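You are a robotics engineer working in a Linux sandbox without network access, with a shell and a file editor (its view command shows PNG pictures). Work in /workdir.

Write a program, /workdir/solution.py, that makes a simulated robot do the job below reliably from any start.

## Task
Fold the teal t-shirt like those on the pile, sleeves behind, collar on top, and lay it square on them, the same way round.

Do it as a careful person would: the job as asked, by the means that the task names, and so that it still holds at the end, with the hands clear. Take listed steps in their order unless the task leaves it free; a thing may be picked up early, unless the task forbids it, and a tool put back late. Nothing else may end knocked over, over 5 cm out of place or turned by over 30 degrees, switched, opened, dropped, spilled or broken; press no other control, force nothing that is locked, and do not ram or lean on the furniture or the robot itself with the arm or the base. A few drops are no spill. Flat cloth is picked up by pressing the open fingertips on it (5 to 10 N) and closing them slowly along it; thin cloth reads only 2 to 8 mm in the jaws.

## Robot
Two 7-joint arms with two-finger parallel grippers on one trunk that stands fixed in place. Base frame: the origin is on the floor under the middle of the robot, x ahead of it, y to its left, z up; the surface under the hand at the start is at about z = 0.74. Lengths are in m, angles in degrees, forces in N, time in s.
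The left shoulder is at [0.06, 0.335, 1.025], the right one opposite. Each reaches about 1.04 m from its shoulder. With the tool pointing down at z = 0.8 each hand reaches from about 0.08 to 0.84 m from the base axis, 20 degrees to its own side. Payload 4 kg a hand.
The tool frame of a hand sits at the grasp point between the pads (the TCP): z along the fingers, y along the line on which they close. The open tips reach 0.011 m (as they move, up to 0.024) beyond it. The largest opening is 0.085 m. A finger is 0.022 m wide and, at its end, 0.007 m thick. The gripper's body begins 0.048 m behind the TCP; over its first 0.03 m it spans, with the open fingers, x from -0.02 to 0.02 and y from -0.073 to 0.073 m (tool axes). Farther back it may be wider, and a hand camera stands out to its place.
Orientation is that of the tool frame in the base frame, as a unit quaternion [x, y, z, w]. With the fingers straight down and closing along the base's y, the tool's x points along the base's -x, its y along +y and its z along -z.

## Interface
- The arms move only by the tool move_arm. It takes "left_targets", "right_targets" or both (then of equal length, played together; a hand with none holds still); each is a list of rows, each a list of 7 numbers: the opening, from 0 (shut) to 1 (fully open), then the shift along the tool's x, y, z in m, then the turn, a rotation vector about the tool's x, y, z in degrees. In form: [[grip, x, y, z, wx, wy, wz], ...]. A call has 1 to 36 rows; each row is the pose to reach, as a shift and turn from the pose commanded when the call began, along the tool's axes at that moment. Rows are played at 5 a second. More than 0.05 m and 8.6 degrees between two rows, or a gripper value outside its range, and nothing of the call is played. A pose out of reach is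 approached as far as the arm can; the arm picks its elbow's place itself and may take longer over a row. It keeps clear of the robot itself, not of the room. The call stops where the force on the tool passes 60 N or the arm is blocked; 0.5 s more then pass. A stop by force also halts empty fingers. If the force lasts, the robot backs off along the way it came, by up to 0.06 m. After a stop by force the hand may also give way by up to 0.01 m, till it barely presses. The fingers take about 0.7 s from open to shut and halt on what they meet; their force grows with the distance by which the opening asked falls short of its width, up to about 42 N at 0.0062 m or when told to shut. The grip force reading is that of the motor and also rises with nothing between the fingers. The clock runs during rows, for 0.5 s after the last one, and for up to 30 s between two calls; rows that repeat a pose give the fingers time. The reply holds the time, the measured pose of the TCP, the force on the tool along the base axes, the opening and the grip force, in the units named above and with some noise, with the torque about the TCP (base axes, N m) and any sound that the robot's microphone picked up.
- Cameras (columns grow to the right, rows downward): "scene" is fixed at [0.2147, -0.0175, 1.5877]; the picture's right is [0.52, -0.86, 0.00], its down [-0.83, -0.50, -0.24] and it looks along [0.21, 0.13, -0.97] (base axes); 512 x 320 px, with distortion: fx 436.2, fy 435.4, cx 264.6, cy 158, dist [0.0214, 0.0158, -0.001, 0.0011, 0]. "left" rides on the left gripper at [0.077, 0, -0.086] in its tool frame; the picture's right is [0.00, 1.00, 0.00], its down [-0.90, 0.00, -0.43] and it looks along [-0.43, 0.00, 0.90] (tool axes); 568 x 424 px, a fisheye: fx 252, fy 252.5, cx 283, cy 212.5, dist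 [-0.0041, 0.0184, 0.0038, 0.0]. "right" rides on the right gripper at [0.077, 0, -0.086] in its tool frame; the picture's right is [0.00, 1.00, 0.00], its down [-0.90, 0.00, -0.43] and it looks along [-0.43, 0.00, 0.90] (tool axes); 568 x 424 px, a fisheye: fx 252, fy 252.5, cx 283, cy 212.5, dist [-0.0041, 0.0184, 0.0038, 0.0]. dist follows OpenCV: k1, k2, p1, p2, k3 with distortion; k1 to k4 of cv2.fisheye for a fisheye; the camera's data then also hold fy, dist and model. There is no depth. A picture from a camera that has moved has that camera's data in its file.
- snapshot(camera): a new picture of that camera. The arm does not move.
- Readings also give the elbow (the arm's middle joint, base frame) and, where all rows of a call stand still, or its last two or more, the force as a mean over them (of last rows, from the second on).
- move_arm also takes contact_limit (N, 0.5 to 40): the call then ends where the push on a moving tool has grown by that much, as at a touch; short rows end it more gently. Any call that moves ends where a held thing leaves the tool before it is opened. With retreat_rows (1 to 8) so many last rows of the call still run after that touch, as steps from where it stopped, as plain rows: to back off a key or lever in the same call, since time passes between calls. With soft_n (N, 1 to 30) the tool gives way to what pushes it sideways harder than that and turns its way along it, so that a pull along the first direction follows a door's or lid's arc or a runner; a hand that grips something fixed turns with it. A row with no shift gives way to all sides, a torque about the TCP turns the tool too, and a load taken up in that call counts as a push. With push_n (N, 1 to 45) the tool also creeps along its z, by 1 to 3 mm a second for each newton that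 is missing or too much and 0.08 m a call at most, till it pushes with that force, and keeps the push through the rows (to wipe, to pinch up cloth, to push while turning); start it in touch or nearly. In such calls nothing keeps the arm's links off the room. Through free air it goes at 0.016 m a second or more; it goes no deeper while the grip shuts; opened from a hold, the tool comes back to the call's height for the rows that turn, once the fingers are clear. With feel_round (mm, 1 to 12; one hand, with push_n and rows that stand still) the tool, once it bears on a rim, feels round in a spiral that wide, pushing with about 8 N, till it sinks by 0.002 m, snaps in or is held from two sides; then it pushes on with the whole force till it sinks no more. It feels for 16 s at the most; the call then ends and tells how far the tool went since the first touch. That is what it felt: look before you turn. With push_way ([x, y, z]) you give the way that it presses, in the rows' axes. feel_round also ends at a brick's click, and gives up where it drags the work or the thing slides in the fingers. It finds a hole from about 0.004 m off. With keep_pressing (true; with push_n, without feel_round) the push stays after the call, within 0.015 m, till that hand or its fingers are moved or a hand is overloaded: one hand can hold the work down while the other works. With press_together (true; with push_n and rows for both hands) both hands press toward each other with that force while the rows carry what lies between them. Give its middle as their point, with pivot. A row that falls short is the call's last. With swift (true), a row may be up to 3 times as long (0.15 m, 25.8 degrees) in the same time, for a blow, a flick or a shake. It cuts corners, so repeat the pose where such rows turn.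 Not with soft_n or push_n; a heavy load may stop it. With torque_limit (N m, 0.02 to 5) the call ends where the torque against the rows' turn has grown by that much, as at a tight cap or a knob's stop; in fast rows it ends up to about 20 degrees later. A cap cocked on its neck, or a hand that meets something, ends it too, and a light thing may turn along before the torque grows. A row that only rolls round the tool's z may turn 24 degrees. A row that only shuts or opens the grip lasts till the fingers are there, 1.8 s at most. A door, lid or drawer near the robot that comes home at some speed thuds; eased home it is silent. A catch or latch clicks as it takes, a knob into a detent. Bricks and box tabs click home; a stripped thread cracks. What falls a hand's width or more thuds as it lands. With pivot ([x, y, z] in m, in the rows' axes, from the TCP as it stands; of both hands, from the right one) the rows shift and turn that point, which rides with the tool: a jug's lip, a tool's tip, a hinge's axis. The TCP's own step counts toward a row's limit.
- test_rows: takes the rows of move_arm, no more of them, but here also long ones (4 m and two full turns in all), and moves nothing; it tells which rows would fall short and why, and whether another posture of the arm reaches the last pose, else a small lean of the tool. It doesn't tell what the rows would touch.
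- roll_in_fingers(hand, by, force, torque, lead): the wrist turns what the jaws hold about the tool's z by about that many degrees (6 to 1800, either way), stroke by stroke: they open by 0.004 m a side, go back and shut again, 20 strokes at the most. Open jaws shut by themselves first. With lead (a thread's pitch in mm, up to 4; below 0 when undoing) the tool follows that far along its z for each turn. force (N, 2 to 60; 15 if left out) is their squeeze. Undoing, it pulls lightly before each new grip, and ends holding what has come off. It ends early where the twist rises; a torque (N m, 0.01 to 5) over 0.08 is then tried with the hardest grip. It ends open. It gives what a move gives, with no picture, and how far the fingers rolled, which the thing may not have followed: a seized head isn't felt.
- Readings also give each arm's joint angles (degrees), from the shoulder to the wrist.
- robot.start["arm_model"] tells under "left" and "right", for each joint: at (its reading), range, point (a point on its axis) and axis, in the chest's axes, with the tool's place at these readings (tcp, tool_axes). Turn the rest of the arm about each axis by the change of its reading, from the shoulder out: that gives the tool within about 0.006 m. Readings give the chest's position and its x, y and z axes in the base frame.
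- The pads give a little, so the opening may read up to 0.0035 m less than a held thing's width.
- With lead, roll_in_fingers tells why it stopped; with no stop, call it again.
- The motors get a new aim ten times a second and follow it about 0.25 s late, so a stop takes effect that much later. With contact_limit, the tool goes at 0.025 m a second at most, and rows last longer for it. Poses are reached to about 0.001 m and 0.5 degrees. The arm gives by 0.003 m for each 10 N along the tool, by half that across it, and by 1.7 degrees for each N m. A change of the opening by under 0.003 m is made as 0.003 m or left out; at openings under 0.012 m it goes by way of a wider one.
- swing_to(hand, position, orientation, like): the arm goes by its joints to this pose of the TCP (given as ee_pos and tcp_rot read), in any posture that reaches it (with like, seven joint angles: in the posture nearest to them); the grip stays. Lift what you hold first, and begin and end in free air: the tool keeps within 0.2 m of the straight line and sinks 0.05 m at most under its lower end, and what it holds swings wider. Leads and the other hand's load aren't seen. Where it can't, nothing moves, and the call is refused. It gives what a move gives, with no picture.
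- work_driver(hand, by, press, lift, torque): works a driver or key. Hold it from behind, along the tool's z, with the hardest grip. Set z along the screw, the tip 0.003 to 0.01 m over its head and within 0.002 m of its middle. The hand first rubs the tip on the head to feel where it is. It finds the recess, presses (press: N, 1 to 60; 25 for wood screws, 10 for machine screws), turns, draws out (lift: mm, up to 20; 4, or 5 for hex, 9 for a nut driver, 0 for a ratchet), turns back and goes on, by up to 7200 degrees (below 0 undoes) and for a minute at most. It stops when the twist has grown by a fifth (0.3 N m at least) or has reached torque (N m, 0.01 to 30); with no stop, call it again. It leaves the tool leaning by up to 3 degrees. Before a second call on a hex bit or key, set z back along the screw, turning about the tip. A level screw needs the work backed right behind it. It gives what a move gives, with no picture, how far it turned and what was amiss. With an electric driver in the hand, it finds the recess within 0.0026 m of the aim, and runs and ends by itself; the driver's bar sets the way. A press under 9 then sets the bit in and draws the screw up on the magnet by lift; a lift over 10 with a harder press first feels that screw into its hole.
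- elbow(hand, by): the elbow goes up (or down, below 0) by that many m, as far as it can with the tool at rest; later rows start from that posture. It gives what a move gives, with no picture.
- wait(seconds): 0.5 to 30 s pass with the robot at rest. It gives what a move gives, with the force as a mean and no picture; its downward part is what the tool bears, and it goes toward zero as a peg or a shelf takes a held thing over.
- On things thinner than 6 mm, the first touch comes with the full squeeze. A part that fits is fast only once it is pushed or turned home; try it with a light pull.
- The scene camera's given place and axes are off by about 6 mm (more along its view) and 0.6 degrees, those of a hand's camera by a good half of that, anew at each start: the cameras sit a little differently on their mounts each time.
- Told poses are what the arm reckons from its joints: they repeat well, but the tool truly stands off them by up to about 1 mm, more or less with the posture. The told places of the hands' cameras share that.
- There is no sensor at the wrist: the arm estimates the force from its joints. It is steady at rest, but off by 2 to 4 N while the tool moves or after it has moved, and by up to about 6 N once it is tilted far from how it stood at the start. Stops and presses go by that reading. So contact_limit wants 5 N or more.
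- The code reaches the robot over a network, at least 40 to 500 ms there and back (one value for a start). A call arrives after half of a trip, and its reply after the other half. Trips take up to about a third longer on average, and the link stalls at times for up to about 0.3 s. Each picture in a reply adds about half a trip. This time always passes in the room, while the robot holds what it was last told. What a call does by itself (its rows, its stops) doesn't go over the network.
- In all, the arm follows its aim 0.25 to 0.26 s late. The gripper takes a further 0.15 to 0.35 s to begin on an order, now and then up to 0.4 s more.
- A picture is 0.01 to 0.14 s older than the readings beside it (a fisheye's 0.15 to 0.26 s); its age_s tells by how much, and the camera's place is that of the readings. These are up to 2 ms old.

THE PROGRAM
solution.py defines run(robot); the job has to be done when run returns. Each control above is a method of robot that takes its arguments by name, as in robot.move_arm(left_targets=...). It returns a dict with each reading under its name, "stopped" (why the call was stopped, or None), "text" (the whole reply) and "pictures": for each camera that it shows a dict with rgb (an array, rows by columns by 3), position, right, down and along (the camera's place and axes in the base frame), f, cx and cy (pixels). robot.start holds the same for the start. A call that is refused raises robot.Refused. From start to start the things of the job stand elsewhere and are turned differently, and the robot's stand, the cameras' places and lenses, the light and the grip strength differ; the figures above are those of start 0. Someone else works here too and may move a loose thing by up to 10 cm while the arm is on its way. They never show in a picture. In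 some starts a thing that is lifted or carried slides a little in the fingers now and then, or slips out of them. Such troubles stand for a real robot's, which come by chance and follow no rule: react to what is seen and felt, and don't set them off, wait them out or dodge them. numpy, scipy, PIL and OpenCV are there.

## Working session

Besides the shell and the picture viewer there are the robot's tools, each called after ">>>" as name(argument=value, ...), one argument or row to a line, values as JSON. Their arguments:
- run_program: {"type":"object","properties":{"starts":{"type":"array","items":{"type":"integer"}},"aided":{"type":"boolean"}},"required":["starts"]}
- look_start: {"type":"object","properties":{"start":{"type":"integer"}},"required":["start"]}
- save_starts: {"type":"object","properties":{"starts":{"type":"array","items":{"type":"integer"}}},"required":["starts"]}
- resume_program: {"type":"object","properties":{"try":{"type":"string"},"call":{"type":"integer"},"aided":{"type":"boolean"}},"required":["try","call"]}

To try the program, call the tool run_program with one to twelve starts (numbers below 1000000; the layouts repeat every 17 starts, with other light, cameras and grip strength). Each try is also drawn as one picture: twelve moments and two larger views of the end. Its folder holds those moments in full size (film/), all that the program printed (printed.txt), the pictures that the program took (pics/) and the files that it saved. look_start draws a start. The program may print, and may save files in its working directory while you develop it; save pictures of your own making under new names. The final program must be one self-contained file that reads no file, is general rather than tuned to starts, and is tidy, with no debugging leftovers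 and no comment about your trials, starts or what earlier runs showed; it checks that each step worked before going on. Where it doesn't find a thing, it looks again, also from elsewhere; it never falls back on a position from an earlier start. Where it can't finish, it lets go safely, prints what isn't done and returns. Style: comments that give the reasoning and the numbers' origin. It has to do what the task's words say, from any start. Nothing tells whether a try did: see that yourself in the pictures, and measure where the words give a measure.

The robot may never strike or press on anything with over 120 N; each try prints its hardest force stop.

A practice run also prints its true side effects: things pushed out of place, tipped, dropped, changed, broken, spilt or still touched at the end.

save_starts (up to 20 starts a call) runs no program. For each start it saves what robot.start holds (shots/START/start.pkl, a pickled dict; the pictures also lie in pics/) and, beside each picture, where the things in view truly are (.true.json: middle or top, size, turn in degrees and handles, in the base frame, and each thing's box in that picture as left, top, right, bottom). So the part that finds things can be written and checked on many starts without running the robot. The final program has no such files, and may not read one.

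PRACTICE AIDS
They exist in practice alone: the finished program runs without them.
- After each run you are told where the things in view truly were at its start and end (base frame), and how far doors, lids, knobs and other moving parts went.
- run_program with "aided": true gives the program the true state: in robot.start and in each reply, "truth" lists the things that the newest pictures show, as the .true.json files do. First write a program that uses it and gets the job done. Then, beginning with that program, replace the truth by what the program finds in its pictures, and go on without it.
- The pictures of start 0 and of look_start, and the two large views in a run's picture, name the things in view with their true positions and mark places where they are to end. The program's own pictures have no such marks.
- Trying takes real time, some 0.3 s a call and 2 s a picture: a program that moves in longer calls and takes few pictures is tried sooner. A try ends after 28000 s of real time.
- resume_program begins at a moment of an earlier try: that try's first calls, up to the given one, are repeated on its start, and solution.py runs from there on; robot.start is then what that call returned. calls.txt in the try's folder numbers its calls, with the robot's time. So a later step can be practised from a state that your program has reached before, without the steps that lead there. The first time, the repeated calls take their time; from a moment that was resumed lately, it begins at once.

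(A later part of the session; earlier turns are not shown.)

```bash
cd /workdir && ls && cat build.sh && wc -l src/*.py && cat src/a_head.py src/d_job.py
```

```text
__pycache__
build.sh
dev
old
pics
runs
shots
solution.py
src
start0
#!/bin/bash
cd /workdir
if [ "$1" = final ]; then cat src/a_head.py src/b_vision.py src/c_motion.py src/d_job.py | grep -v '# dev$' > solution.py
else cat src/a_head.py dev/hooks.py dev/vary.py src/b_vision.py src/c_motion.py src/d_job.py > solution.py; fi
python3 -m py_compile solution.py && wc -l solution.py
   19 src/a_head.py
  196 src/b_vision.py
  126 src/c_motion.py
  365 src/d_job.py
  706 total
from contextlib import suppress

import cv2
import numpy as np
from scipy.ndimage import map_coordinates
from scipy.optimize import minimize
from scipy.spatial.transform import Rotation

HANDS = ("left", "right")
SIDE = {"left": 1, "right": -1}
UP = np.array([0.0, 0.0, 1.0])
TABLE_Z = 0.74

# The shirt, measured in top-down pictures: u runs from the middle of the hem to the collar, v to
# the shirt's left in the picture.  Each list is the half with v >= 0.
OUTLINE = [(0, 0), (0, 0.166), (0.260, 0.167), (0.248, 0.206), (0.334, 0.257), (0.404, 0.140),
           (0.432, 0.070), (0.446, 0.053), (0.434, 0.028), (0.431, 0)]
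EMBLEM = [(0.255, 0), (0.292, 0.029), (0.312, 0.037), (0.331, 0.032), (0.343, 0.017), (0.346, 0)]
LETTERING = [(0.224, 0), (0.224, 0.055), (0.246, 0.055), (0.246, 0)]


# ---------------------------------------------------------------------------------- the job

# The shirts on the pile, measured like the open one: 0.176 wide, and folded across 0.222 from
# the hem, so that their middle is 0.332 from it.
HALF_WIDTH, PILE_FOLD, MIDDLE = 0.088, 0.222, 0.332

# A side fold is pinched a finger's width inside the hem and the shoulder seam (u, v).  It is a
# little narrower at the shoulder, which spreads again while the shirt hangs.
RIDGE_ENDS = ((0.02, 0.089), (0.407, 0.085))
# The fold line's way (inward, up), for the first and the second side.  It rises until the 0.17 m
# long sleeve hangs free, dips till the cuff touches, and returns at 45 degrees, which pays the
# flap out flat under the body.  The second goes up on an arc round the first fold, so that its
# sleeve is lifted over the first one rather than dragged across it.
LIFTS = (((0.21, 0.20), (0.20, 0.155), (0.135, 0.13)),
         ((0.05, 0.115), (0.11, 0.16), (0.19, 0.172), (0.18, 0.15), (0.135, 0.125)))

CROSS_FOLD = 0.215           # 7 mm before the pile's fold: the turn of the layers takes that up
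GRIP_SPAN = 0.058            # each hand's distance from the centre line: on the tucked flaps
PINCH_LEAN, CARRY_LEAN = 10, 29
CROSS_OPEN = 0.64
HANGING = 0.238
RELEASE = ((0, 0, 0.3), (-0.01, 0.004, 0.5), (-0.055, 0.008, 0.5), (-0.055, 0.06, 0.5))
PULL = 0.002
HEM_SHARE = 0.78
FORCE = 8.5
ROUNDING = 0.008             # the pile's edges are rounded: its outline lies this far under its top
EMPTY = 0.0015               # shut jaws read 0 when empty, and 2.5 mm or more on doubled cloth
LAYING = ((0.141, 0.208), (0.046, 0.128), (-0.044, 0.048), (-0.080, 0.017))

# Wrists in the middle of their last joint's range, which puts the cameras on the far side.
POSTURE = {"left": [4, 21, -25, 68, 10, 89, -26], "right": [12, 25, -25, 63, 12, 91, -34]}
# Turning and leaning the left hand swings its elbow out toward the wall: begin with it inboard.
ELBOW_IN = [26, 22, 14, 95, -19, 61, 80]
TABLE_MIDDLE = (0.49, 0.03)


class Job:
    def __init__(self, robot):
        self.arms = Arms(robot, robot.start)
        self.shirt = self.pile = self.pile_top = None
        self.tucked = []                                 # the sides (1 left, -1 right) done
        self.lean = dict.fromkeys(HANDS, CARRY_LEAN)
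        self.alarm = None                                # where a close look last placed the shirt

    # ------------------------------------------------------------------------------ finding

    def lookout(self, hand, over):
        """From 0.49 m up, a camera sees the whole shirt past its own fingers."""
        return (np.array([over[0] + 0.02, over[1] + 0.15 * SIDE[hand], TABLE_Z + 0.36]),
                pointing_down(180, (4, 0)), 1.0)

    def shirt_model(self, pictures, tucked):
        """The pattern of the shirt with these sides tucked in, and a view at its height."""
        return (Pattern(*(HALF_WIDTH if side in tucked else 1.0 for side in (1, -1))),
                TopView(pictures, TABLE_Z + 0.003 + 0.0025 * len(tucked)))

    def find_shirt(self, tucked):
        """Finds the shirt, from other places if need be, and returns the view of it."""
        avoid = None if self.pile is None else covered(self.pile, (0.2, 0.46), (-0.11, 0.11))
        for shift in ((0, 0), (0.08, 0.05), (0.03, -0.12), (-0.08, 0)):
            self.arms.rise(TABLE_Z + 0.12)
            self.arms.through({hand: self.lookout(hand, np.add(TABLE_MIDDLE, shift)) for hand in HANDS})
            pattern, view = self.shirt_model(self.arms.pictures(), tucked)
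            frame = pattern.find(view, self.shirt, 0.25, 45, avoid)
            fit, seen = pattern.score(view, frame)
            note("shirt", shift, frame.origin, frame.yaw, fit, seen)  # dev
            if fit > 0.5 and seen > 0.5:
                self.shirt = frame
                return view
        raise Trouble("the shirt cannot be made out")

    def shirt_is_still_there(self):
        """A last look, from just above the cloth.  At so flat an angle a ripple shifts the edges
        by a centimetre or two, so an alarm that merely repeats after a look from above is void."""
        pattern, view = self.shirt_model(self.arms.pictures(), self.tucked)
        frame = pattern.find(view, self.shirt, 0.12, 20)
        note("HOVER", frame.gap(self.shirt), pattern.score(view, frame), pattern.score(view, self.shirt))  # dev
        still = frame.gap(self.shirt) < 0.018 or (self.alarm and frame.gap(self.alarm) < 0.018)
        self.alarm = None if still else frame
        return still

    def find_pile(self):
        """Finds the pile from afar, feels how high it is, and places it from straight above."""
        arms = self.arms
        pattern = Pattern(HALF_WIDTH, HALF_WIDTH, PILE_FOLD)
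        avoid = covered(self.shirt, (0.1, 0.45), (-0.15, 0.15))
        for y in (TABLE_MIDDLE[1], -0.2, -0.4):
            tip, rot, _ = self.lookout("right", (TABLE_MIDDLE[0], y))
            arms.through({"right": (tip, rot, 1.0)})
            view = TopView([arms.picture("right")], TABLE_Z + 0.035)
            rough = pattern.find(view, avoid=avoid)
            note("rough", rough.xy(MIDDLE, 0.0), rough.yaw, pattern.score(view, rough))  # dev
            if pattern.score(view, rough)[0] < 0.45:
                continue
            # Shut finger tips come down slowly from above any likely pile, at a light touch.
            arms.through({"right": (rough.at(MIDDLE, 0.0, TABLE_Z + 0.14), rot, 0.0)})
            arms.through({"right": (rough.at(MIDDLE, 0.0, TABLE_Z + 0.005), rot, 0.0)}, contact_limit=6)
            note("touch", arms.measured("right")[0], arms.reply["stopped"], arms.reply["right_ft_force"])  # dev
            top = arms.measured("right")[0][2]
            above = np.append(rough.xy(MIDDLE, 0.0) - (0.03, 0.0), top + 0.26)
            arms.through({"right": (arms.pose["right"][0] + 0.04 * UP, rot, 0.0)}, {"right": (above, rot, 1.0)})
            view = TopView([arms.picture("right")], top - ROUNDING)
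            frame = pattern.find(view, rough)
            note("pile", frame.xy(MIDDLE, 0.0), frame.yaw, top, pattern.score(view, frame))  # dev
            if top > TABLE_Z + 0.012 and pattern.score(view, frame)[0] > 0.6:
                self.pile, self.pile_top = frame, top
                return
        raise Trouble("the pile cannot be made out")

    # ------------------------------------------------------------------------------ holding

    def pinch(self, grips, opening, least, z, push=7.5):
        """Pinches a loop of cloth at each hand's (place, rotation).  False, with nothing held,
        if the shirt has been moved or less than least comes into the jaws."""
        arms = self.arms

        def above(hands, height):
            # The height is that of the leaning fingers' lowest corner: 0.011 m is half their width.
            return {hand: (np.append(xy, z + height + 0.011 * abs(rot.apply([1, 0, 0])[2])
                                     + opening * 0.05 * abs(rot.apply([0, 1, 0])[2])), rot, opening)
                    for hand, (xy, rot) in grips.items() if hand in hands}

        arms.through(above(HANDS, 0.08), above(HANDS, 0.035), above(HANDS, 0.035))
        if not self.shirt_is_still_there():
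            return False
        empty = HANDS
        for force in (push, 10):
            arms.through(above(empty, 0.003))
            # Four rows for the push to build up, then closing in steps gathers all the layers.
            closing = [opening] * 4 + list(np.linspace(opening, 0.17, 5)[1:]) + [0.0] * 3
            arms.play({hand: [(*arms.pose[hand][:2], g) for g in closing] for hand in empty}, push_n=force)
            note("PINCH", [(arms.width(h), arms.reply[h + "_gripper_force"]) for h in HANDS])  # dev
            empty = [hand for hand in HANDS if arms.width(hand) < least]
            if not empty:
                return True
            arms.through(above(empty, 0.02), above(empty, 0.02), step=0.01)
        self.let_go()
        return False

    def carry(self, *stops, **pace):
        """Moves with the cloth.  False if a hand has lost it."""
        try:
            self.arms.through(*stops, **pace)
        except Trouble:
            if min(map(self.arms.width, HANDS)) > EMPTY:
                raise
        note("HELD", [self.arms.width(h) for h in HANDS])  # dev
        return min(map(self.arms.width, HANDS)) > EMPTY

    def let_go(self):
        """Opens just wide enough to free the loop, so that the fingers don't spread the fold."""
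        self.arms.through(self.arms.shifted(0 * UP, 0.35), self.arms.shifted(0.06 * UP, 0.35), step=0.02)

    def put_down(self):
        """Lowers the cloth where it hangs, to the table or onto what lies there, and lets go."""
        drop = min(self.arms.pose[hand][0][2] for hand in HANDS) - (TABLE_Z + 0.012)
        self.arms.through(self.arms.shifted(-max(drop, 0.0) * UP), contact_limit=8)
        self.let_go()

    # ------------------------------------------------------------------------------ the sides

    def plan_tuck(self, shirt, side, lift, drag=0.0):
        """Both ways of sharing out the fold line's ends, as (cost, stops), the better first."""
        (u0, v0), (u1, v1) = RIDGE_ENDS
        ways = [[shirt.at(u, side * v, TABLE_Z)] for u, v in RIDGE_ENDS]
        for inward, up in ((0.01, 0.03), *lift, (0.03, 0.037), (-0.01, 0.012)):
            low, pulled = (HEM_SHARE if up > 0.05 else 1.0), (drag if inward != 0.01 else 0.0)
            # A slanting line is shorter along u; each hand pulls 4 mm outward to keep it straight.
            taut = 0.004 - ((1 - low) * np.hypot(inward, up)) ** 2 / (4 * (u1 - u0))
            ways[0].append(shirt.at(u0 - taut, side * (v0 + pulled - low * inward), TABLE_Z + low * up))
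            ways[1].append(shirt.at(u1 + taut, side * (v1 + pulled - inward), TABLE_Z + up))
        # A hand leans only along the line, so that both fingers touch, and only for its reach.
        leans = np.arange(-20, 46, 2)
        rots = pointing_down(shirt.yaw + 180, np.outer(leans, shirt.u))
        plans = []
        for near, far in (HANDS, HANDS[::-1]):
            stops, cost = [{} for _ in ways[0]], 0.0
            for hand, way in zip((near, far), ways):
                prices = abs(leans) + 3000 * np.max([strain(hand, tip, rots) for tip in way], axis=0)
                cost += prices.min()
                for stop, tip in zip(stops, way):
                    stop[hand] = (tip, rots[int(np.argmin(prices))], 0.0)
            # Seen from above, the far arm passes the near wrist: 0.2 m is ample, 0.12 m tight.
            room = 1.0
            for stop in stops:
                p, q = (wrist(*stop[hand][:2])[:2] - SHOULDER[far][:2] for hand in (near, far))
                room = min(room, SIDE[near] * (q[0] * p[1] - q[1] * p[0]) / np.linalg.norm(q))
            plans.append((cost + 400 * max(0.2 - room, 0) + 3000 * max(0.12 - room, 0), stops))
        return sorted(plans, key=lambda plan: plan[0])

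    def next_side(self):
        """The side to tuck next, and how far to drag the shirt that way while doing so, which
        brings one that lies far to the side into the reach of both arms."""
        if self.tucked:
            return -self.tucked[0], 0.0

        def cost(choice):
            side, drag = choice
            return (400 * drag + self.plan_tuck(self.shirt, side, LIFTS[0], drag)[0][0]
                    + self.plan_tuck(self.shirt.moved(0, side * drag), -side, LIFTS[1])[0][0])

        return min(((side, drag) for side in (1, -1) for drag in np.arange(0, 0.19, 0.02)), key=cost)

    def tuck(self):
        """Folds one side and its sleeve behind the shirt.  Returns a view of the result."""
        arms = self.arms
        side, drag = self.next_side()
        for _ in range(4):
            for _, stops in self.plan_tuck(self.shirt, side, LIFTS[len(self.tucked)], drag):
                hover = {hand: (tip + 0.08 * UP, rot, g) for hand, (tip, rot, g) in stops[0].items()}
                note("plan", side, list(hover), "drag", drag, [round(np.degrees(np.arccos(min(1, -w[1].apply(UP)[2])))) for w in hover.values()], arms.fault(hover, *stops))  # dev
                if not arms.fault(hover, *stops):
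                    break
            else:
                raise Trouble("the fold line is out of reach")
            # Doubled, the shirt's two layers read 2.5 mm or more.
            if not self.pinch({hand: (tip[:2], rot) for hand, (tip, rot, _) in stops[0].items()},
                              0.42, 0.002, TABLE_Z + 0.002):
                self.find_shirt(self.tucked)
                side, drag = self.next_side()
                continue
            if not (self.carry(*stops[1:-2], step=0.028) and self.carry(*stops[-2:], step=0.025)):
                arms.through(stops[-1], step=0.025)      # put down what is still held
            self.let_go()
            view = self.find_shirt(self.tucked + [side])
            stations = np.array([0.02, 0.11, 0.21, 0.31, 0.40])  # dev
            note("EDGES", side_edge(view, self.shirt, 1, stations), side_edge(view, self.shirt, -1, stations))  # dev
            note_truth(self, 'side%d' % side, self.shirt)  # dev
            outside = teal_share(view, self.shirt, (0.0, 0.42), side * (HALF_WIDTH + np.array([0.015, 0.035])))
            note("OUTSIDE", outside)  # dev
            if outside < 0.05:
                self.tucked.append(side)
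                return view
            drag = 0.0
        raise Trouble("a side of the shirt would not stay behind it")

    # ------------------------------------------------------------------------------ the stack

    def across(self, frame, hand, lean, back=0.0):
        """The tool closing along the shirt, its wrist leaning out to its own side and back."""
        return (Rotation.from_rotvec(np.multiply.outer(-back, np.append(frame.v, 0)), degrees=True)
                * pointing_down(frame.yaw + 90, np.multiply.outer(-SIDE[hand] * lean, frame.v)))

    def holding(self, frame, u, z):
        """Both hands holding the cross fold at u and z.  Leaning out turns the gripped cloth so
        that the hanging flaps swing inward and stay shut.  A hand leans further where its reach
        needs it, but never back again: the cloth would turn in the jaws and the flap open."""
        stop = {}
        for hand in HANDS:
            lean, back = (grid.ravel() for grid in np.meshgrid(np.arange(self.lean[hand], 66, 1.5),
                                                               np.arange(-30, 41, 1.5)))
            # The loop's middle, 0.01 m up the fingers, keeps its place; 2 mm more keep the fold taut.
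            v = GRIP_SPAN + PULL - 0.01 * (np.sin(np.radians(lean)) - np.sin(np.radians(PINCH_LEAN)))
            rots = self.across(frame, hand, lean, back)
            tips = np.column_stack([frame.xy(u, SIDE[hand] * v), np.full(len(v), z)])
            best = int(np.argmin((lean - CARRY_LEAN) ** 2 + 2 * back ** 2 + 1e5 * strain(hand, tips, rots)))
            stop[hand] = (tips[best], rots[best], 0.0)
            self.lean[hand] = max(self.lean[hand], lean[best] - 10)
            note("   lean", hand, lean[best], back[best])  # dev
        return stop

    def pick_up(self, view):
        """Lifts the strip by its cross fold, so that its halves hang back to back."""
        arms = self.arms
        for _ in range(4):
            stations = CROSS_FOLD + np.arange(-0.04, 0.041, 0.02)
            left, right = (np.median(side_edge(view, self.shirt, side, stations)) for side in (1, -1))
            strip = self.shirt.moved(CROSS_FOLD, np.clip((left - right) / 2, -0.015, 0.015))
            grips = {hand: (strip.xy(0.0, SIDE[hand] * GRIP_SPAN), self.across(strip, hand, PINCH_LEAN))
                     for hand in HANDS}
            ready = {hand: (strip.at(0, 0.11 * SIDE[hand], TABLE_Z + 0.21), grips[hand][1], CROSS_OPEN)
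                     for hand in HANDS}
            arms.swing("left", *ready["left"][:2], ELBOW_IN)
            arms.through(ready)
            # With the flaps there are twice as many layers as in a side fold.
            if self.pinch(grips, CROSS_OPEN, 0.005, TABLE_Z + 0.006, FORCE):
                if self.carry(arms.shifted(0.03 * UP), step=0.03):
                    break
                self.put_down()
            view = self.find_shirt(self.tucked)
        else:
            raise Trouble("the folded sides could not be pinched")
        if not self.carry(self.holding(strip, 0.1, TABLE_Z + 0.19),
                          self.holding(strip, 0.1, self.pile_top + HANGING), step=0.03):
            raise Trouble("the shirt slipped while it was lifted")

    def bring_to_pile(self):
        """Carries the shirt to beyond the pile's far edge, and looks at the pile once more."""
        pattern = Pattern(HALF_WIDTH, HALF_WIDTH, PILE_FOLD, hidden=0.38)    # the shirt hides the rest
        for beyond in (0.147, 0.17, 0.147, 0.19):
            if not self.carry(self.holding(self.pile.moved(MIDDLE), beyond, self.pile_top + HANGING),
                              step=0.03, turn=6):
                raise Trouble("the shirt slipped on the way to the pile")
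            view = TopView(self.arms.pictures(), self.pile_top - ROUNDING)
            frame = pattern.find(view, self.pile)
            note("pile again", frame.xy(MIDDLE, 0.0), frame.yaw, frame.gap(self.pile), pattern.score(view, frame), pattern.score(view, self.pile))  # dev
            if pattern.score(view, frame)[0] < 0.5:
                continue
            if frame.gap(self.pile) < 0.02:              # two sightings that differ by camera errors
                self.pile = self.pile.halfway(frame)
                return
            self.pile = frame
        raise Trouble("the pile cannot be made out from over it")

    def lay_on_pile(self):
        arms, target = self.arms, self.pile.moved(MIDDLE)
        note("TARGET", target.origin, target.yaw)  # dev
        way = [self.holding(target, u, self.pile_top + up) for u, up in LAYING]
        note_truth(self, 'over')  # dev
        if not self.carry(*way, step=0.02):
            arms.through(way[-1], step=0.02)             # one hand finishes; the last look will tell
        ahead = np.append(target.u, 0)
        arms.through(*(arms.shifted(u * ahead + up * UP, opening) for u, up, opening in RELEASE), step=0.01)

    def check_pile(self):
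        """Takes the hands up and away, and looks down at the stack with the left camera."""
        arms, target = self.arms, self.pile.moved(MIDDLE)
        self.lean = dict.fromkeys(HANDS, CARRY_LEAN)
        arms.through({hand: (tip, rot, 1.0) for hand, (tip, rot, _)
                      in self.holding(target, 0.0, self.pile_top + 0.22).items()})
        note_end(self)  # dev
        view = TopView([arms.picture("left")], self.pile_top + 0.015)
        pattern = Pattern(HALF_WIDTH, HALF_WIDTH, PILE_FOLD)
        frame = pattern.find(view, self.pile)
        # Bands that begin 25 mm outside the pile's four edges must be bare.
        length, width = MIDDLE - PILE_FOLD + 0.025, HALF_WIDTH + 0.025
        bands = ([(end * (length + np.array([0, 0.02])), (-width, width)) for end in (1, -1)]
                 + [((-length, length), side * (width + np.array([0, 0.02]))) for side in (1, -1)])
        outside = max(teal_share(view, target, *band) for band in bands)
        note("CHECK", frame.gap(self.pile), pattern.score(view, frame), outside)  # dev
        if outside > 0.05 or frame.gap(self.pile) > 0.025 or pattern.score(view, frame)[0] < 0.4:
            raise Trouble("the shirt does not lie square on the pile")

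    def do(self):
        for hand in HANDS:
            self.arms.swing(hand, *self.lookout(hand, TABLE_MIDDLE)[:2], POSTURE[hand])
        self.find_shirt([])
        self.find_pile()
        self.tuck()
        self.pick_up(self.tuck())
        self.bring_to_pile()
        self.lay_on_pile()
        self.check_pile()

    def give_up(self):
        """Lays down what is held and takes the hands off the table."""
        self.arms = Arms(self.arms.robot, self.arms.robot.wait(seconds=0.5))
        if any(self.arms.pose[hand][2] == 0 and self.arms.width(hand) > EMPTY for hand in HANDS):
            self.put_down()
        self.arms.rise(TABLE_Z + 0.2)


def run(robot):
    vary(robot, globals())  # dev
    job = Job(robot)
    try:
        job.do()
        print("Done: the shirt lies folded on the pile.")
        inspect(job.arms, job.pile, job.pile_top)  # dev
    except (Trouble, robot.Refused) as trouble:
        print("Not done:", trouble)
        with suppress(Trouble, robot.Refused):
            job.give_up()
```

View /tmp/c.png

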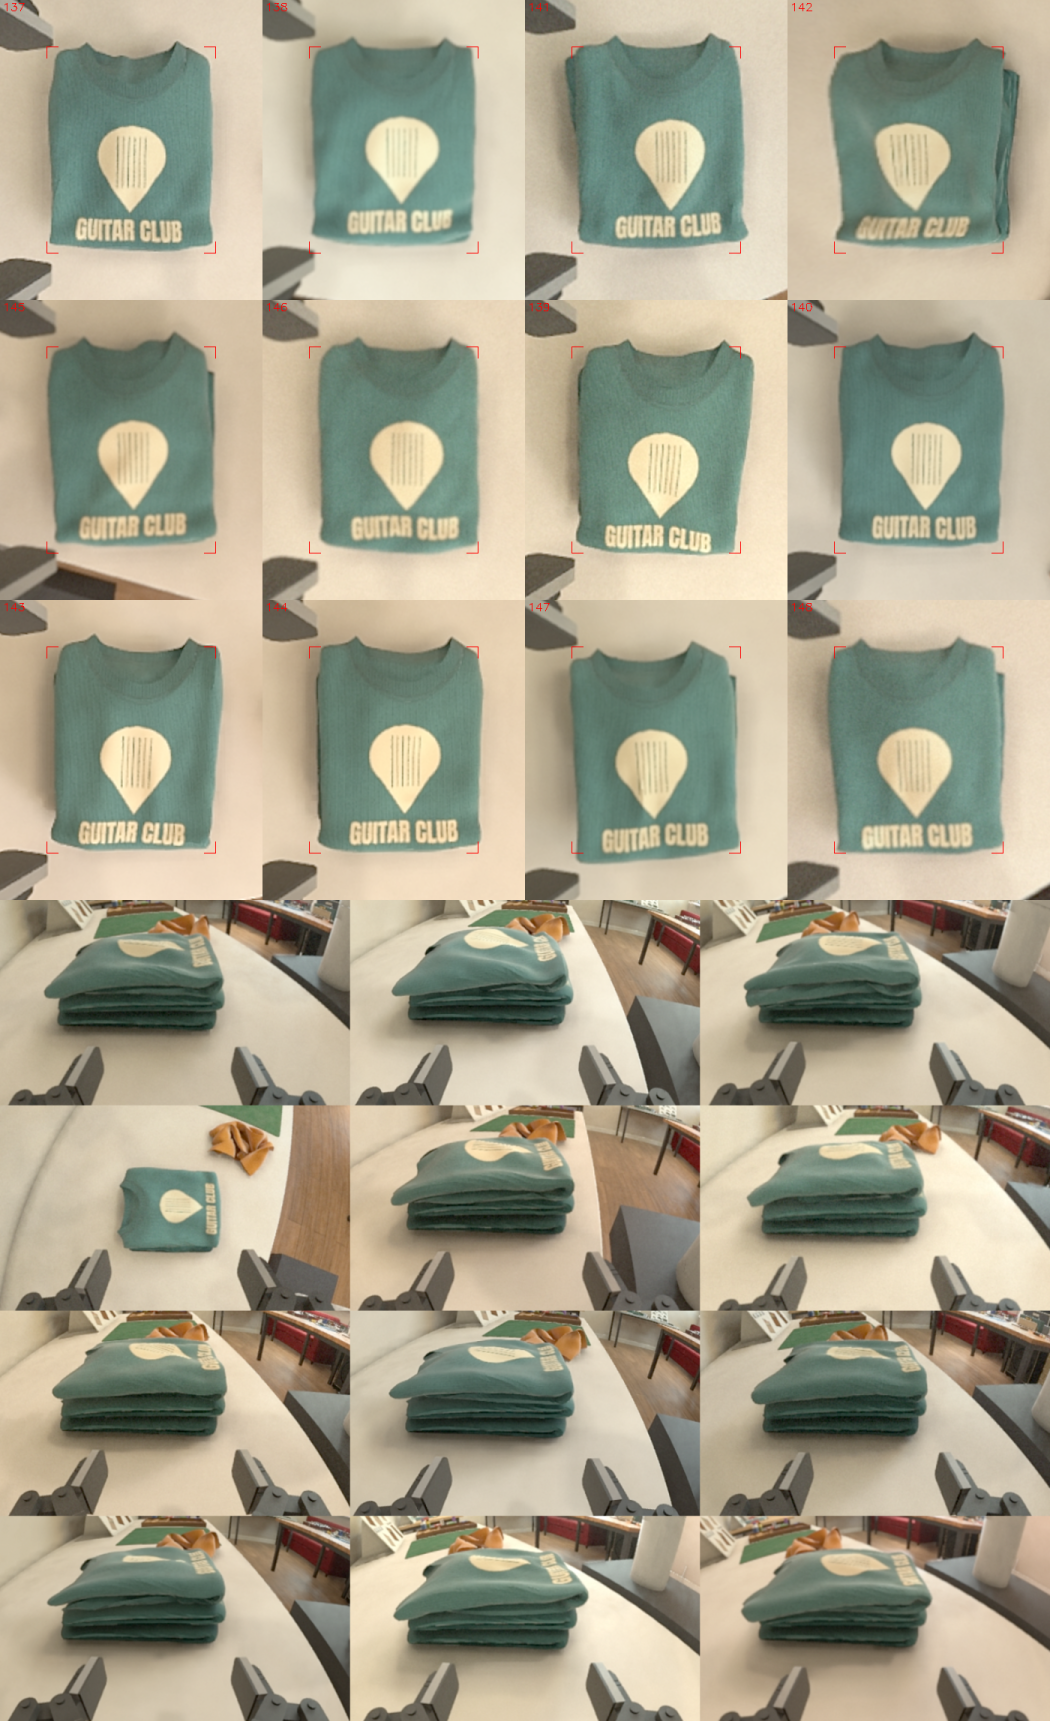

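```bash
cd /workdir && cat src/b_vision.py src/c_motion.py
```

```text
# ---------------------------------------------------------------------------------- seeing

class Frame:
    """A level frame: an origin (x, y) and the heading of its u axis in degrees."""

    def __init__(self, x, y, yaw):
        self.origin = np.array([x, y], float)
        self.yaw = float((yaw + 180) % 360 - 180)
        self.u = np.array([np.cos(np.radians(yaw)), np.sin(np.radians(yaw))])
        self.v = np.array([-self.u[1], self.u[0]])

    def xy(self, u, v):
        return self.origin + np.multiply.outer(u, self.u) + np.multiply.outer(v, self.v)

    def at(self, u, v, z):
        return np.append(self.xy(u, v), z)

    def local(self, xy):
        d = np.asarray(xy)[..., :2] - self.origin
        return np.stack([d @ self.u, d @ self.v], -1)

    def moved(self, u=0.0, v=0.0, turn=0.0):
        return Frame(*self.xy(u, v), self.yaw + turn)

    def halfway(self, other):
        heading = self.u + other.u
        return Frame(*(self.origin + other.origin) / 2, np.degrees(np.arctan2(heading[1], heading[0])))

    def gap(self, other, u=0.33):
        """How far the other frame's points lie from this one's, at worst, near the chest."""
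        return max(np.linalg.norm(self.xy(a, 0.0) - other.xy(a, 0.0)) for a in (u - 0.11, u + 0.11))


def project(pic, points):
    """Pixel columns and rows of points of the base frame, and which of them the lens sees."""
    d = points - np.asarray(pic["position"], np.float32)
    x, y, z = (d @ np.asarray(pic[k], np.float32) for k in ("right", "down", "along"))
    k = [float(c) for c in pic["dist"]]
    if pic["model"] == "fisheye":
        r = np.hypot(x, y) + 1e-9
        t = np.arctan2(r, z)
        t2 = t * t
        scale = t * (1 + t2 * (k[0] + t2 * (k[1] + t2 * (k[2] + t2 * k[3])))) / r
        a, b, seen = x * scale, y * scale, t < 1.08      # the image circle darkens beyond this
    else:
        x, y, seen = x / np.maximum(z, 0.05), y / np.maximum(z, 0.05), z > 0.05
        r2 = x * x + y * y
        scale = 1 + r2 * (k[0] + r2 * (k[1] + r2 * k[4]))
        a = x * scale + 2 * k[2] * x * y + k[3] * (r2 + 2 * x * x)
        b = y * scale + k[2] * (r2 + 2 * y * y) + 2 * k[3] * x * y
    return pic["f"] * a + pic["cx"], pic["fy"] * b + pic["cy"], seen


def table_colour(rgb):
    """The table fills most of the bright part of any picture; it serves as the white point."""
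    pixels = rgb[::4, ::4].reshape(-1, 3).astype(np.float32)
    red = pixels[:, 0]
    return np.maximum(np.median(pixels[red > 0.7 * np.percentile(red, 95)], axis=0), 1.0)


def classify(rgb):
    """Two layers: how teal and how light (table, print) each pixel is.  Dark pixels, such as the
    fingers, are neither: what lies behind them stays unknown."""
    image = cv2.GaussianBlur(rgb.astype(np.float32), (0, 0), 0.8) / table_colour(rgb)
    red, green, blue = np.moveaxis(image, -1, 0)
    # Against the table's colour teal is about (0.29, 0.48, 0.50): a tint of 0.22, and 0.065 in
    # a pixel that is half table.  Grey comes to 0, and so does a green that lacks the blue.
    cool = np.minimum(green, blue) - 1.5 * np.maximum(0.9 * green - blue, 0)
    tint = (cool - red) / (np.abs(cool) + red + 0.1)
    light = np.clip((red - 0.52) / 0.1, 0, 1)            # the finger pads stay under 0.55
    teal = np.clip((tint - 0.11 + 0.045 * np.clip((red - 0.4) / 0.15, 0, 1)) / 0.08 + 0.5, 0, 1)
    return np.dstack([teal, (1 - teal) * light]).astype(np.float32)


class TopView:
    """What some pictures show of a level plane: +1 teal, -1 not teal, 0 not seen."""

    CELL = 0.002
    LOW, HIGH = np.array([0.10, -0.85]), np.array([0.94, 0.60])    # what the arms can work in

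    def __init__(self, pictures, z):
        x, y = (np.arange(a, b, self.CELL, dtype=np.float32) for a, b in zip(self.LOW, self.HIGH))
        points = np.stack(np.broadcast_arrays(x[:, None], y[None, :], np.float32(z)), -1)
        total = weight = known = 0.0
        for pic in pictures:
            col, row, seen = project(pic, points)
            col[~seen] = -9
            teal, light = cv2.split(cv2.remap(pic["class"], np.float32(col), np.float32(row),
                                              cv2.INTER_LINEAR))
            # A near, steep view counts for more than a far, grazing one.
            ray = points - np.asarray(pic["position"], np.float32)
            worth = np.abs(ray[..., 2]) / (ray * ray).sum(-1) ** 1.5
            total = total + worth * (teal - light)
            weight = weight + worth * (teal + light)
            known = np.maximum(known, teal + light)
        self.map = np.float32(known * total / (weight + 1e-6))
        self.soft = cv2.GaussianBlur(self.map, (0, 0), 1.2)

    def sample(self, xy):
        cells = np.moveaxis((xy - self.LOW) / self.CELL, -1, 0)
        return map_coordinates(self.soft, cells, order=1)


class Pattern:
    """How the shirt's front looks once all beyond left and right and all before start is folded
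    away.  What lies past hidden is not looked at."""

    CELL = 0.002

    def __init__(self, left=1.0, right=1.0, start=0.0, hidden=1.0):
        u, v = np.meshgrid(np.arange(-0.03, 0.48, self.CELL), np.arange(-0.29, 0.29, self.CELL),
                           indexing="ij")

        def filled(half):
            corners = np.array(half + [(a, -b) for a, b in half[::-1]])
            cells = (corners - [u[0, 0], v[0, 0]])[:, ::-1] / self.CELL
            return cv2.fillPoly(np.zeros(u.shape, np.uint8), [np.int32(np.round(cells * 16))], 1,
                                shift=4) > 0

        def depth(mask):
            return cv2.distanceTransform(np.uint8(mask), cv2.DIST_L2, 3) * self.CELL

        cloth = filled(OUTLINE) & (v < left) & (v > -right) & (u > start)
        emblem = filled(EMBLEM)
        teal = cloth & ~emblem
        # Only bands of 12 mm on both sides of each border count, so every border weighs the same.
        sign = 1.0 * (teal & (depth(teal) <= 0.012)) - (~teal & (depth(~teal) <= 0.012))
        sign[filled(LETTERING)] = 0                      # thin letters: neither teal nor light
        keep = (sign != 0) & (u < hidden) & (np.add(*np.indices(u.shape)) % 2 == 0)
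        self.u, self.v, self.sign = u[keep], v[keep], sign[keep]
        self.middle = (start + 0.44) / 2

    def agreement(self, view, frame):
        return view.sample(frame.xy(self.u, self.v)) * self.sign

    def score(self, view, frame):
        """The share of the seen border that fits (1 all, 0 chance), and the share that is seen."""
        value = self.agreement(view, frame)
        seen = np.abs(value).sum() + 1e-6
        return value.sum() / seen, seen / len(value)

    def refine(self, view, frame):
        def pose(p):                                     # mm, mm and degrees, about the middle
            return frame.moved(self.middle + p[0] / 1000, p[1] / 1000, p[2]).moved(-self.middle)

        best = minimize(lambda p: -self.agreement(view, pose(p)).mean(), np.zeros(3),
                        method="Nelder-Mead",
                        options=dict(initial_simplex=np.vstack([np.zeros(3), np.diag([5, 5, 2.0])]),
                                     xatol=0.1, fatol=1e-4))
        return pose(best.x)

    def find(self, view, near=None, within=0.15, turn=30, avoid=None):
        """The best place in the view: anywhere, or near a frame; never on the cells to avoid."""
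        step, half = 3 * view.CELL, 62
        image = view.map if avoid is None else np.where(avoid, np.minimum(view.map, 0), view.map)
        image = cv2.blur(image, (3, 3))[::3, ::3]
        allowed = np.ones(image.shape, bool)
        yaws = np.arange(-180, 180, 5.0)
        if near is not None:
            cells = np.moveaxis(np.indices(image.shape), 0, -1) * step + view.LOW
            allowed = np.linalg.norm(cells - near.xy(self.middle, 0.0), axis=-1) <= within
            yaws = near.yaw + np.arange(-turn, turn + 1, 5.0)
        best = (-np.inf, None)
        for yaw in yaws:
            offsets = Frame(0, 0, yaw).xy(self.u - self.middle, self.v)
            kernel = np.zeros((2 * half + 1, 2 * half + 1), np.float32)
            np.add.at(kernel, tuple(np.round(offsets / step).astype(int).T + half), self.sign)
            match = cv2.filter2D(image, -1, kernel, borderType=cv2.BORDER_CONSTANT)
            match[~allowed] = -np.inf
            cell = np.unravel_index(np.argmax(match), match.shape)
            if match[cell] > best[0]:
                best = (match[cell], Frame(*(view.LOW + step * np.array(cell)), yaw))
        return self.refine(view, best[1].moved(-self.middle))


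def covered(frame, u_range, v_range):
    """The cells of a top view that lie in a rectangle of a frame."""
    corners = np.array([frame.xy(u_range[i], v_range[j]) for i, j in ((0, 0), (0, 1), (1, 1), (1, 0))])
    shape = [len(np.arange(a, b, TopView.CELL)) for a, b in zip(TopView.LOW, TopView.HIGH)]
    cells = np.int32((corners - TopView.LOW)[:, ::-1] / TopView.CELL)
    return cv2.fillPoly(np.zeros(shape, np.uint8), [cells], 1) > 0


def teal_share(view, frame, u_range, v_range):
    """The share of a rectangle of a frame that is seen to be teal."""
    u, v = np.meshgrid(np.linspace(*u_range, 60), np.linspace(*v_range, 60))
    return np.mean(view.sample(frame.xy(u, v)) > 0.2)


def side_edge(view, frame, side, stations):
    """How far the cloth reaches to one side of the centre line at each station along it."""
    out = np.arange(0.062, 0.30, 0.001)                  # begins beside the print
    u, v = np.meshgrid(stations, side * out, indexing="ij")
    return out[np.argmax(view.sample(frame.xy(u, v)) < -0.05, axis=-1)]


# ---------------------------------------------------------------------------------- moving

SHOULDER = {"left": np.array([0.06, 0.335, 1.025]), "right": np.array([0.06, -0.335, 1.025])}
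TIP = 0.024                  # the shut finger tips, beyond the TCP
WRIST = 0.334                # from the finger tips back to the wrist's middle (arm model)
REACH = (0.275, 0.715)       # shoulder to wrist: the elbow's range gives 0.243 to 0.735


class Trouble(Exception):
    """A step did not work."""


def pointing_down(yaw, tilt=(0.0, 0.0)):
    """The tool straight down, closing along the base's y turned by yaw, then tilted so that the
    tips point along the level vector tilt, by its length in degrees."""
    upright = Rotation.from_euler("z", yaw, degrees=True) * Rotation.from_quat([0, 1, 0, 0])
    return Rotation.from_rotvec(np.asarray(tilt) @ [[0, -1, 0], [1, 0, 0]], degrees=True) * upright


def wrist(tip, rot):
    return np.asarray(tip) - WRIST * rot.apply(UP)


def strain(hand, tip, rot):
    """By how much the wrist would lie outside the arm's comfortable reach (m), for each rotation."""
    distance = np.linalg.norm(wrist(tip, rot) - SHOULDER[hand], axis=-1)
    return np.maximum(np.maximum(REACH[0] - distance, distance - REACH[1]), 0.0)


class Arms:
    """Both arms, moved along poses (finger tips, rotation, opening) given in the base frame."""

    def __init__(self, robot, reply):
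        self.robot, self.reply = robot, reply
        self.pose = {}
        for hand in HANDS:
            opening = self.width(hand) / 0.085
            self.pose[hand] = (*self.measured(hand), min(opening, 1.0) if opening > 0.15 else 0.0)

    def width(self, hand):
        return self.reply[hand + "_grip_width"]

    def measured(self, hand):
        rot = Rotation.from_quat(self.reply[hand + "_tcp_rot"])
        return np.array(self.reply[hand + "_ee_pos"]) + TIP * rot.apply(UP), rot

    def rows(self, paths):
        """The poses as move_arm wants them: steps of the TCP from the pose commanded last."""
        result = {}
        for hand, path in paths.items():
            tip, rot, _ = self.pose[hand]
            back = rot.inv()
            result[hand + "_targets"] = [
                [float(g), *map(float, back.apply(p - TIP * r.apply(UP) - tip) + TIP * UP),
                 *map(float, (back * r).as_rotvec(degrees=True))] for p, r, g in path]
        return result

    def cut(self, stops, step, turn):
        """Cuts the way through the stops, each {hand: pose}, into rows of at most step (m) and
        turn (degrees).  None in a pose keeps what was before."""
        here = {hand: self.pose[hand] for hand in stops[0]}
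        paths = {hand: [] for hand in here}
        for stop in stops:
            there = {hand: tuple(old if new is None else new for old, new in zip(here[hand], stop[hand]))
                     for hand in here}
            spin = {hand: (here[hand][1].inv() * there[hand][1]).as_rotvec() for hand in here}
            count = max(max((np.linalg.norm(there[h][0] - here[h][0]) + TIP * np.linalg.norm(spin[h])) / step,
                            np.degrees(np.linalg.norm(spin[h])) / turn) for h in here)
            count = max(int(np.ceil(count)), 1)
            for hand in here:
                (p, r, _), (q, _, g) = here[hand], there[hand]
                paths[hand] += [(p + (q - p) * t, r * Rotation.from_rotvec(spin[hand] * t), g)
                                for t in np.arange(1, count + 1) / count]
            here = there
        return paths

    def play(self, paths, **options):
        """Plays the rows.  It is trouble if the hands stop short, unless they were to touch."""
        for first in range(0, len(next(iter(paths.values()))), 36):
            part = {hand: path[first:first + 36] for hand, path in paths.items()}
            self.reply = self.robot.move_arm(**self.rows(part), **options)
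            note_reply(self.reply)  # dev
            stopped, short = self.reply["stopped"], False
            for hand, path in part.items():
                tip, rot = self.measured(hand)
                shift, turn = np.linalg.norm(tip - path[-1][0]), (rot.inv() * path[-1][1]).magnitude()
                # A stop, a push or a pose out of reach leaves the arm commanded to where it is.
                exact = shift < 0.003 and turn < 0.02 and not stopped and not options
                self.pose[hand] = path[-1] if exact else (tip, rot, path[-1][2])
                short |= not options and (shift > 0.012 or turn > 0.08)
            if short or (stopped and "contact_limit" not in options):
                note("NOT ARRIVED", self.reply["text"])  # dev
                raise Trouble(stopped or "a pose was out of reach")

    def through(self, *stops, step=0.048, turn=8.4, **options):
        self.play(self.cut(stops, step, turn), **options)

    def shifted(self, by, opening=None):
        """A stop for both hands: their present poses, shifted."""
        return {hand: (self.pose[hand][0] + by, None, opening) for hand in HANDS}

    def rise(self, z):
        """Takes the hands straight up to at least this height."""
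        if min(self.pose[hand][0][2] for hand in HANDS) < z:
            self.through({hand: (np.maximum(self.pose[hand][0], [-9, -9, z]), None, None) for hand in HANDS})

    def fault(self, *stops):
        """What the robot has against a way through these stops, or None."""
        text = self.robot.test_rows(**self.rows(self.cut(stops, 1.0, 90)))["text"]
        return text if "short" in text else None

    def swing(self, hand, tip, rot, like):
        self.reply = self.robot.swing_to(hand=hand, position=list(map(float, tip - TIP * rot.apply(UP))),
                                         orientation=list(map(float, rot.as_quat())), like=like)
        note_reply(self.reply)  # dev
        self.pose[hand] = (*self.measured(hand), self.pose[hand][2])

    def picture(self, camera):
        pic = dict(self.robot.snapshot(camera=camera)["pictures"][camera])
        pic["class"] = classify(pic["rgb"])
        return pic

    def pictures(self):
        return [self.picture(hand) for hand in HANDS]
```

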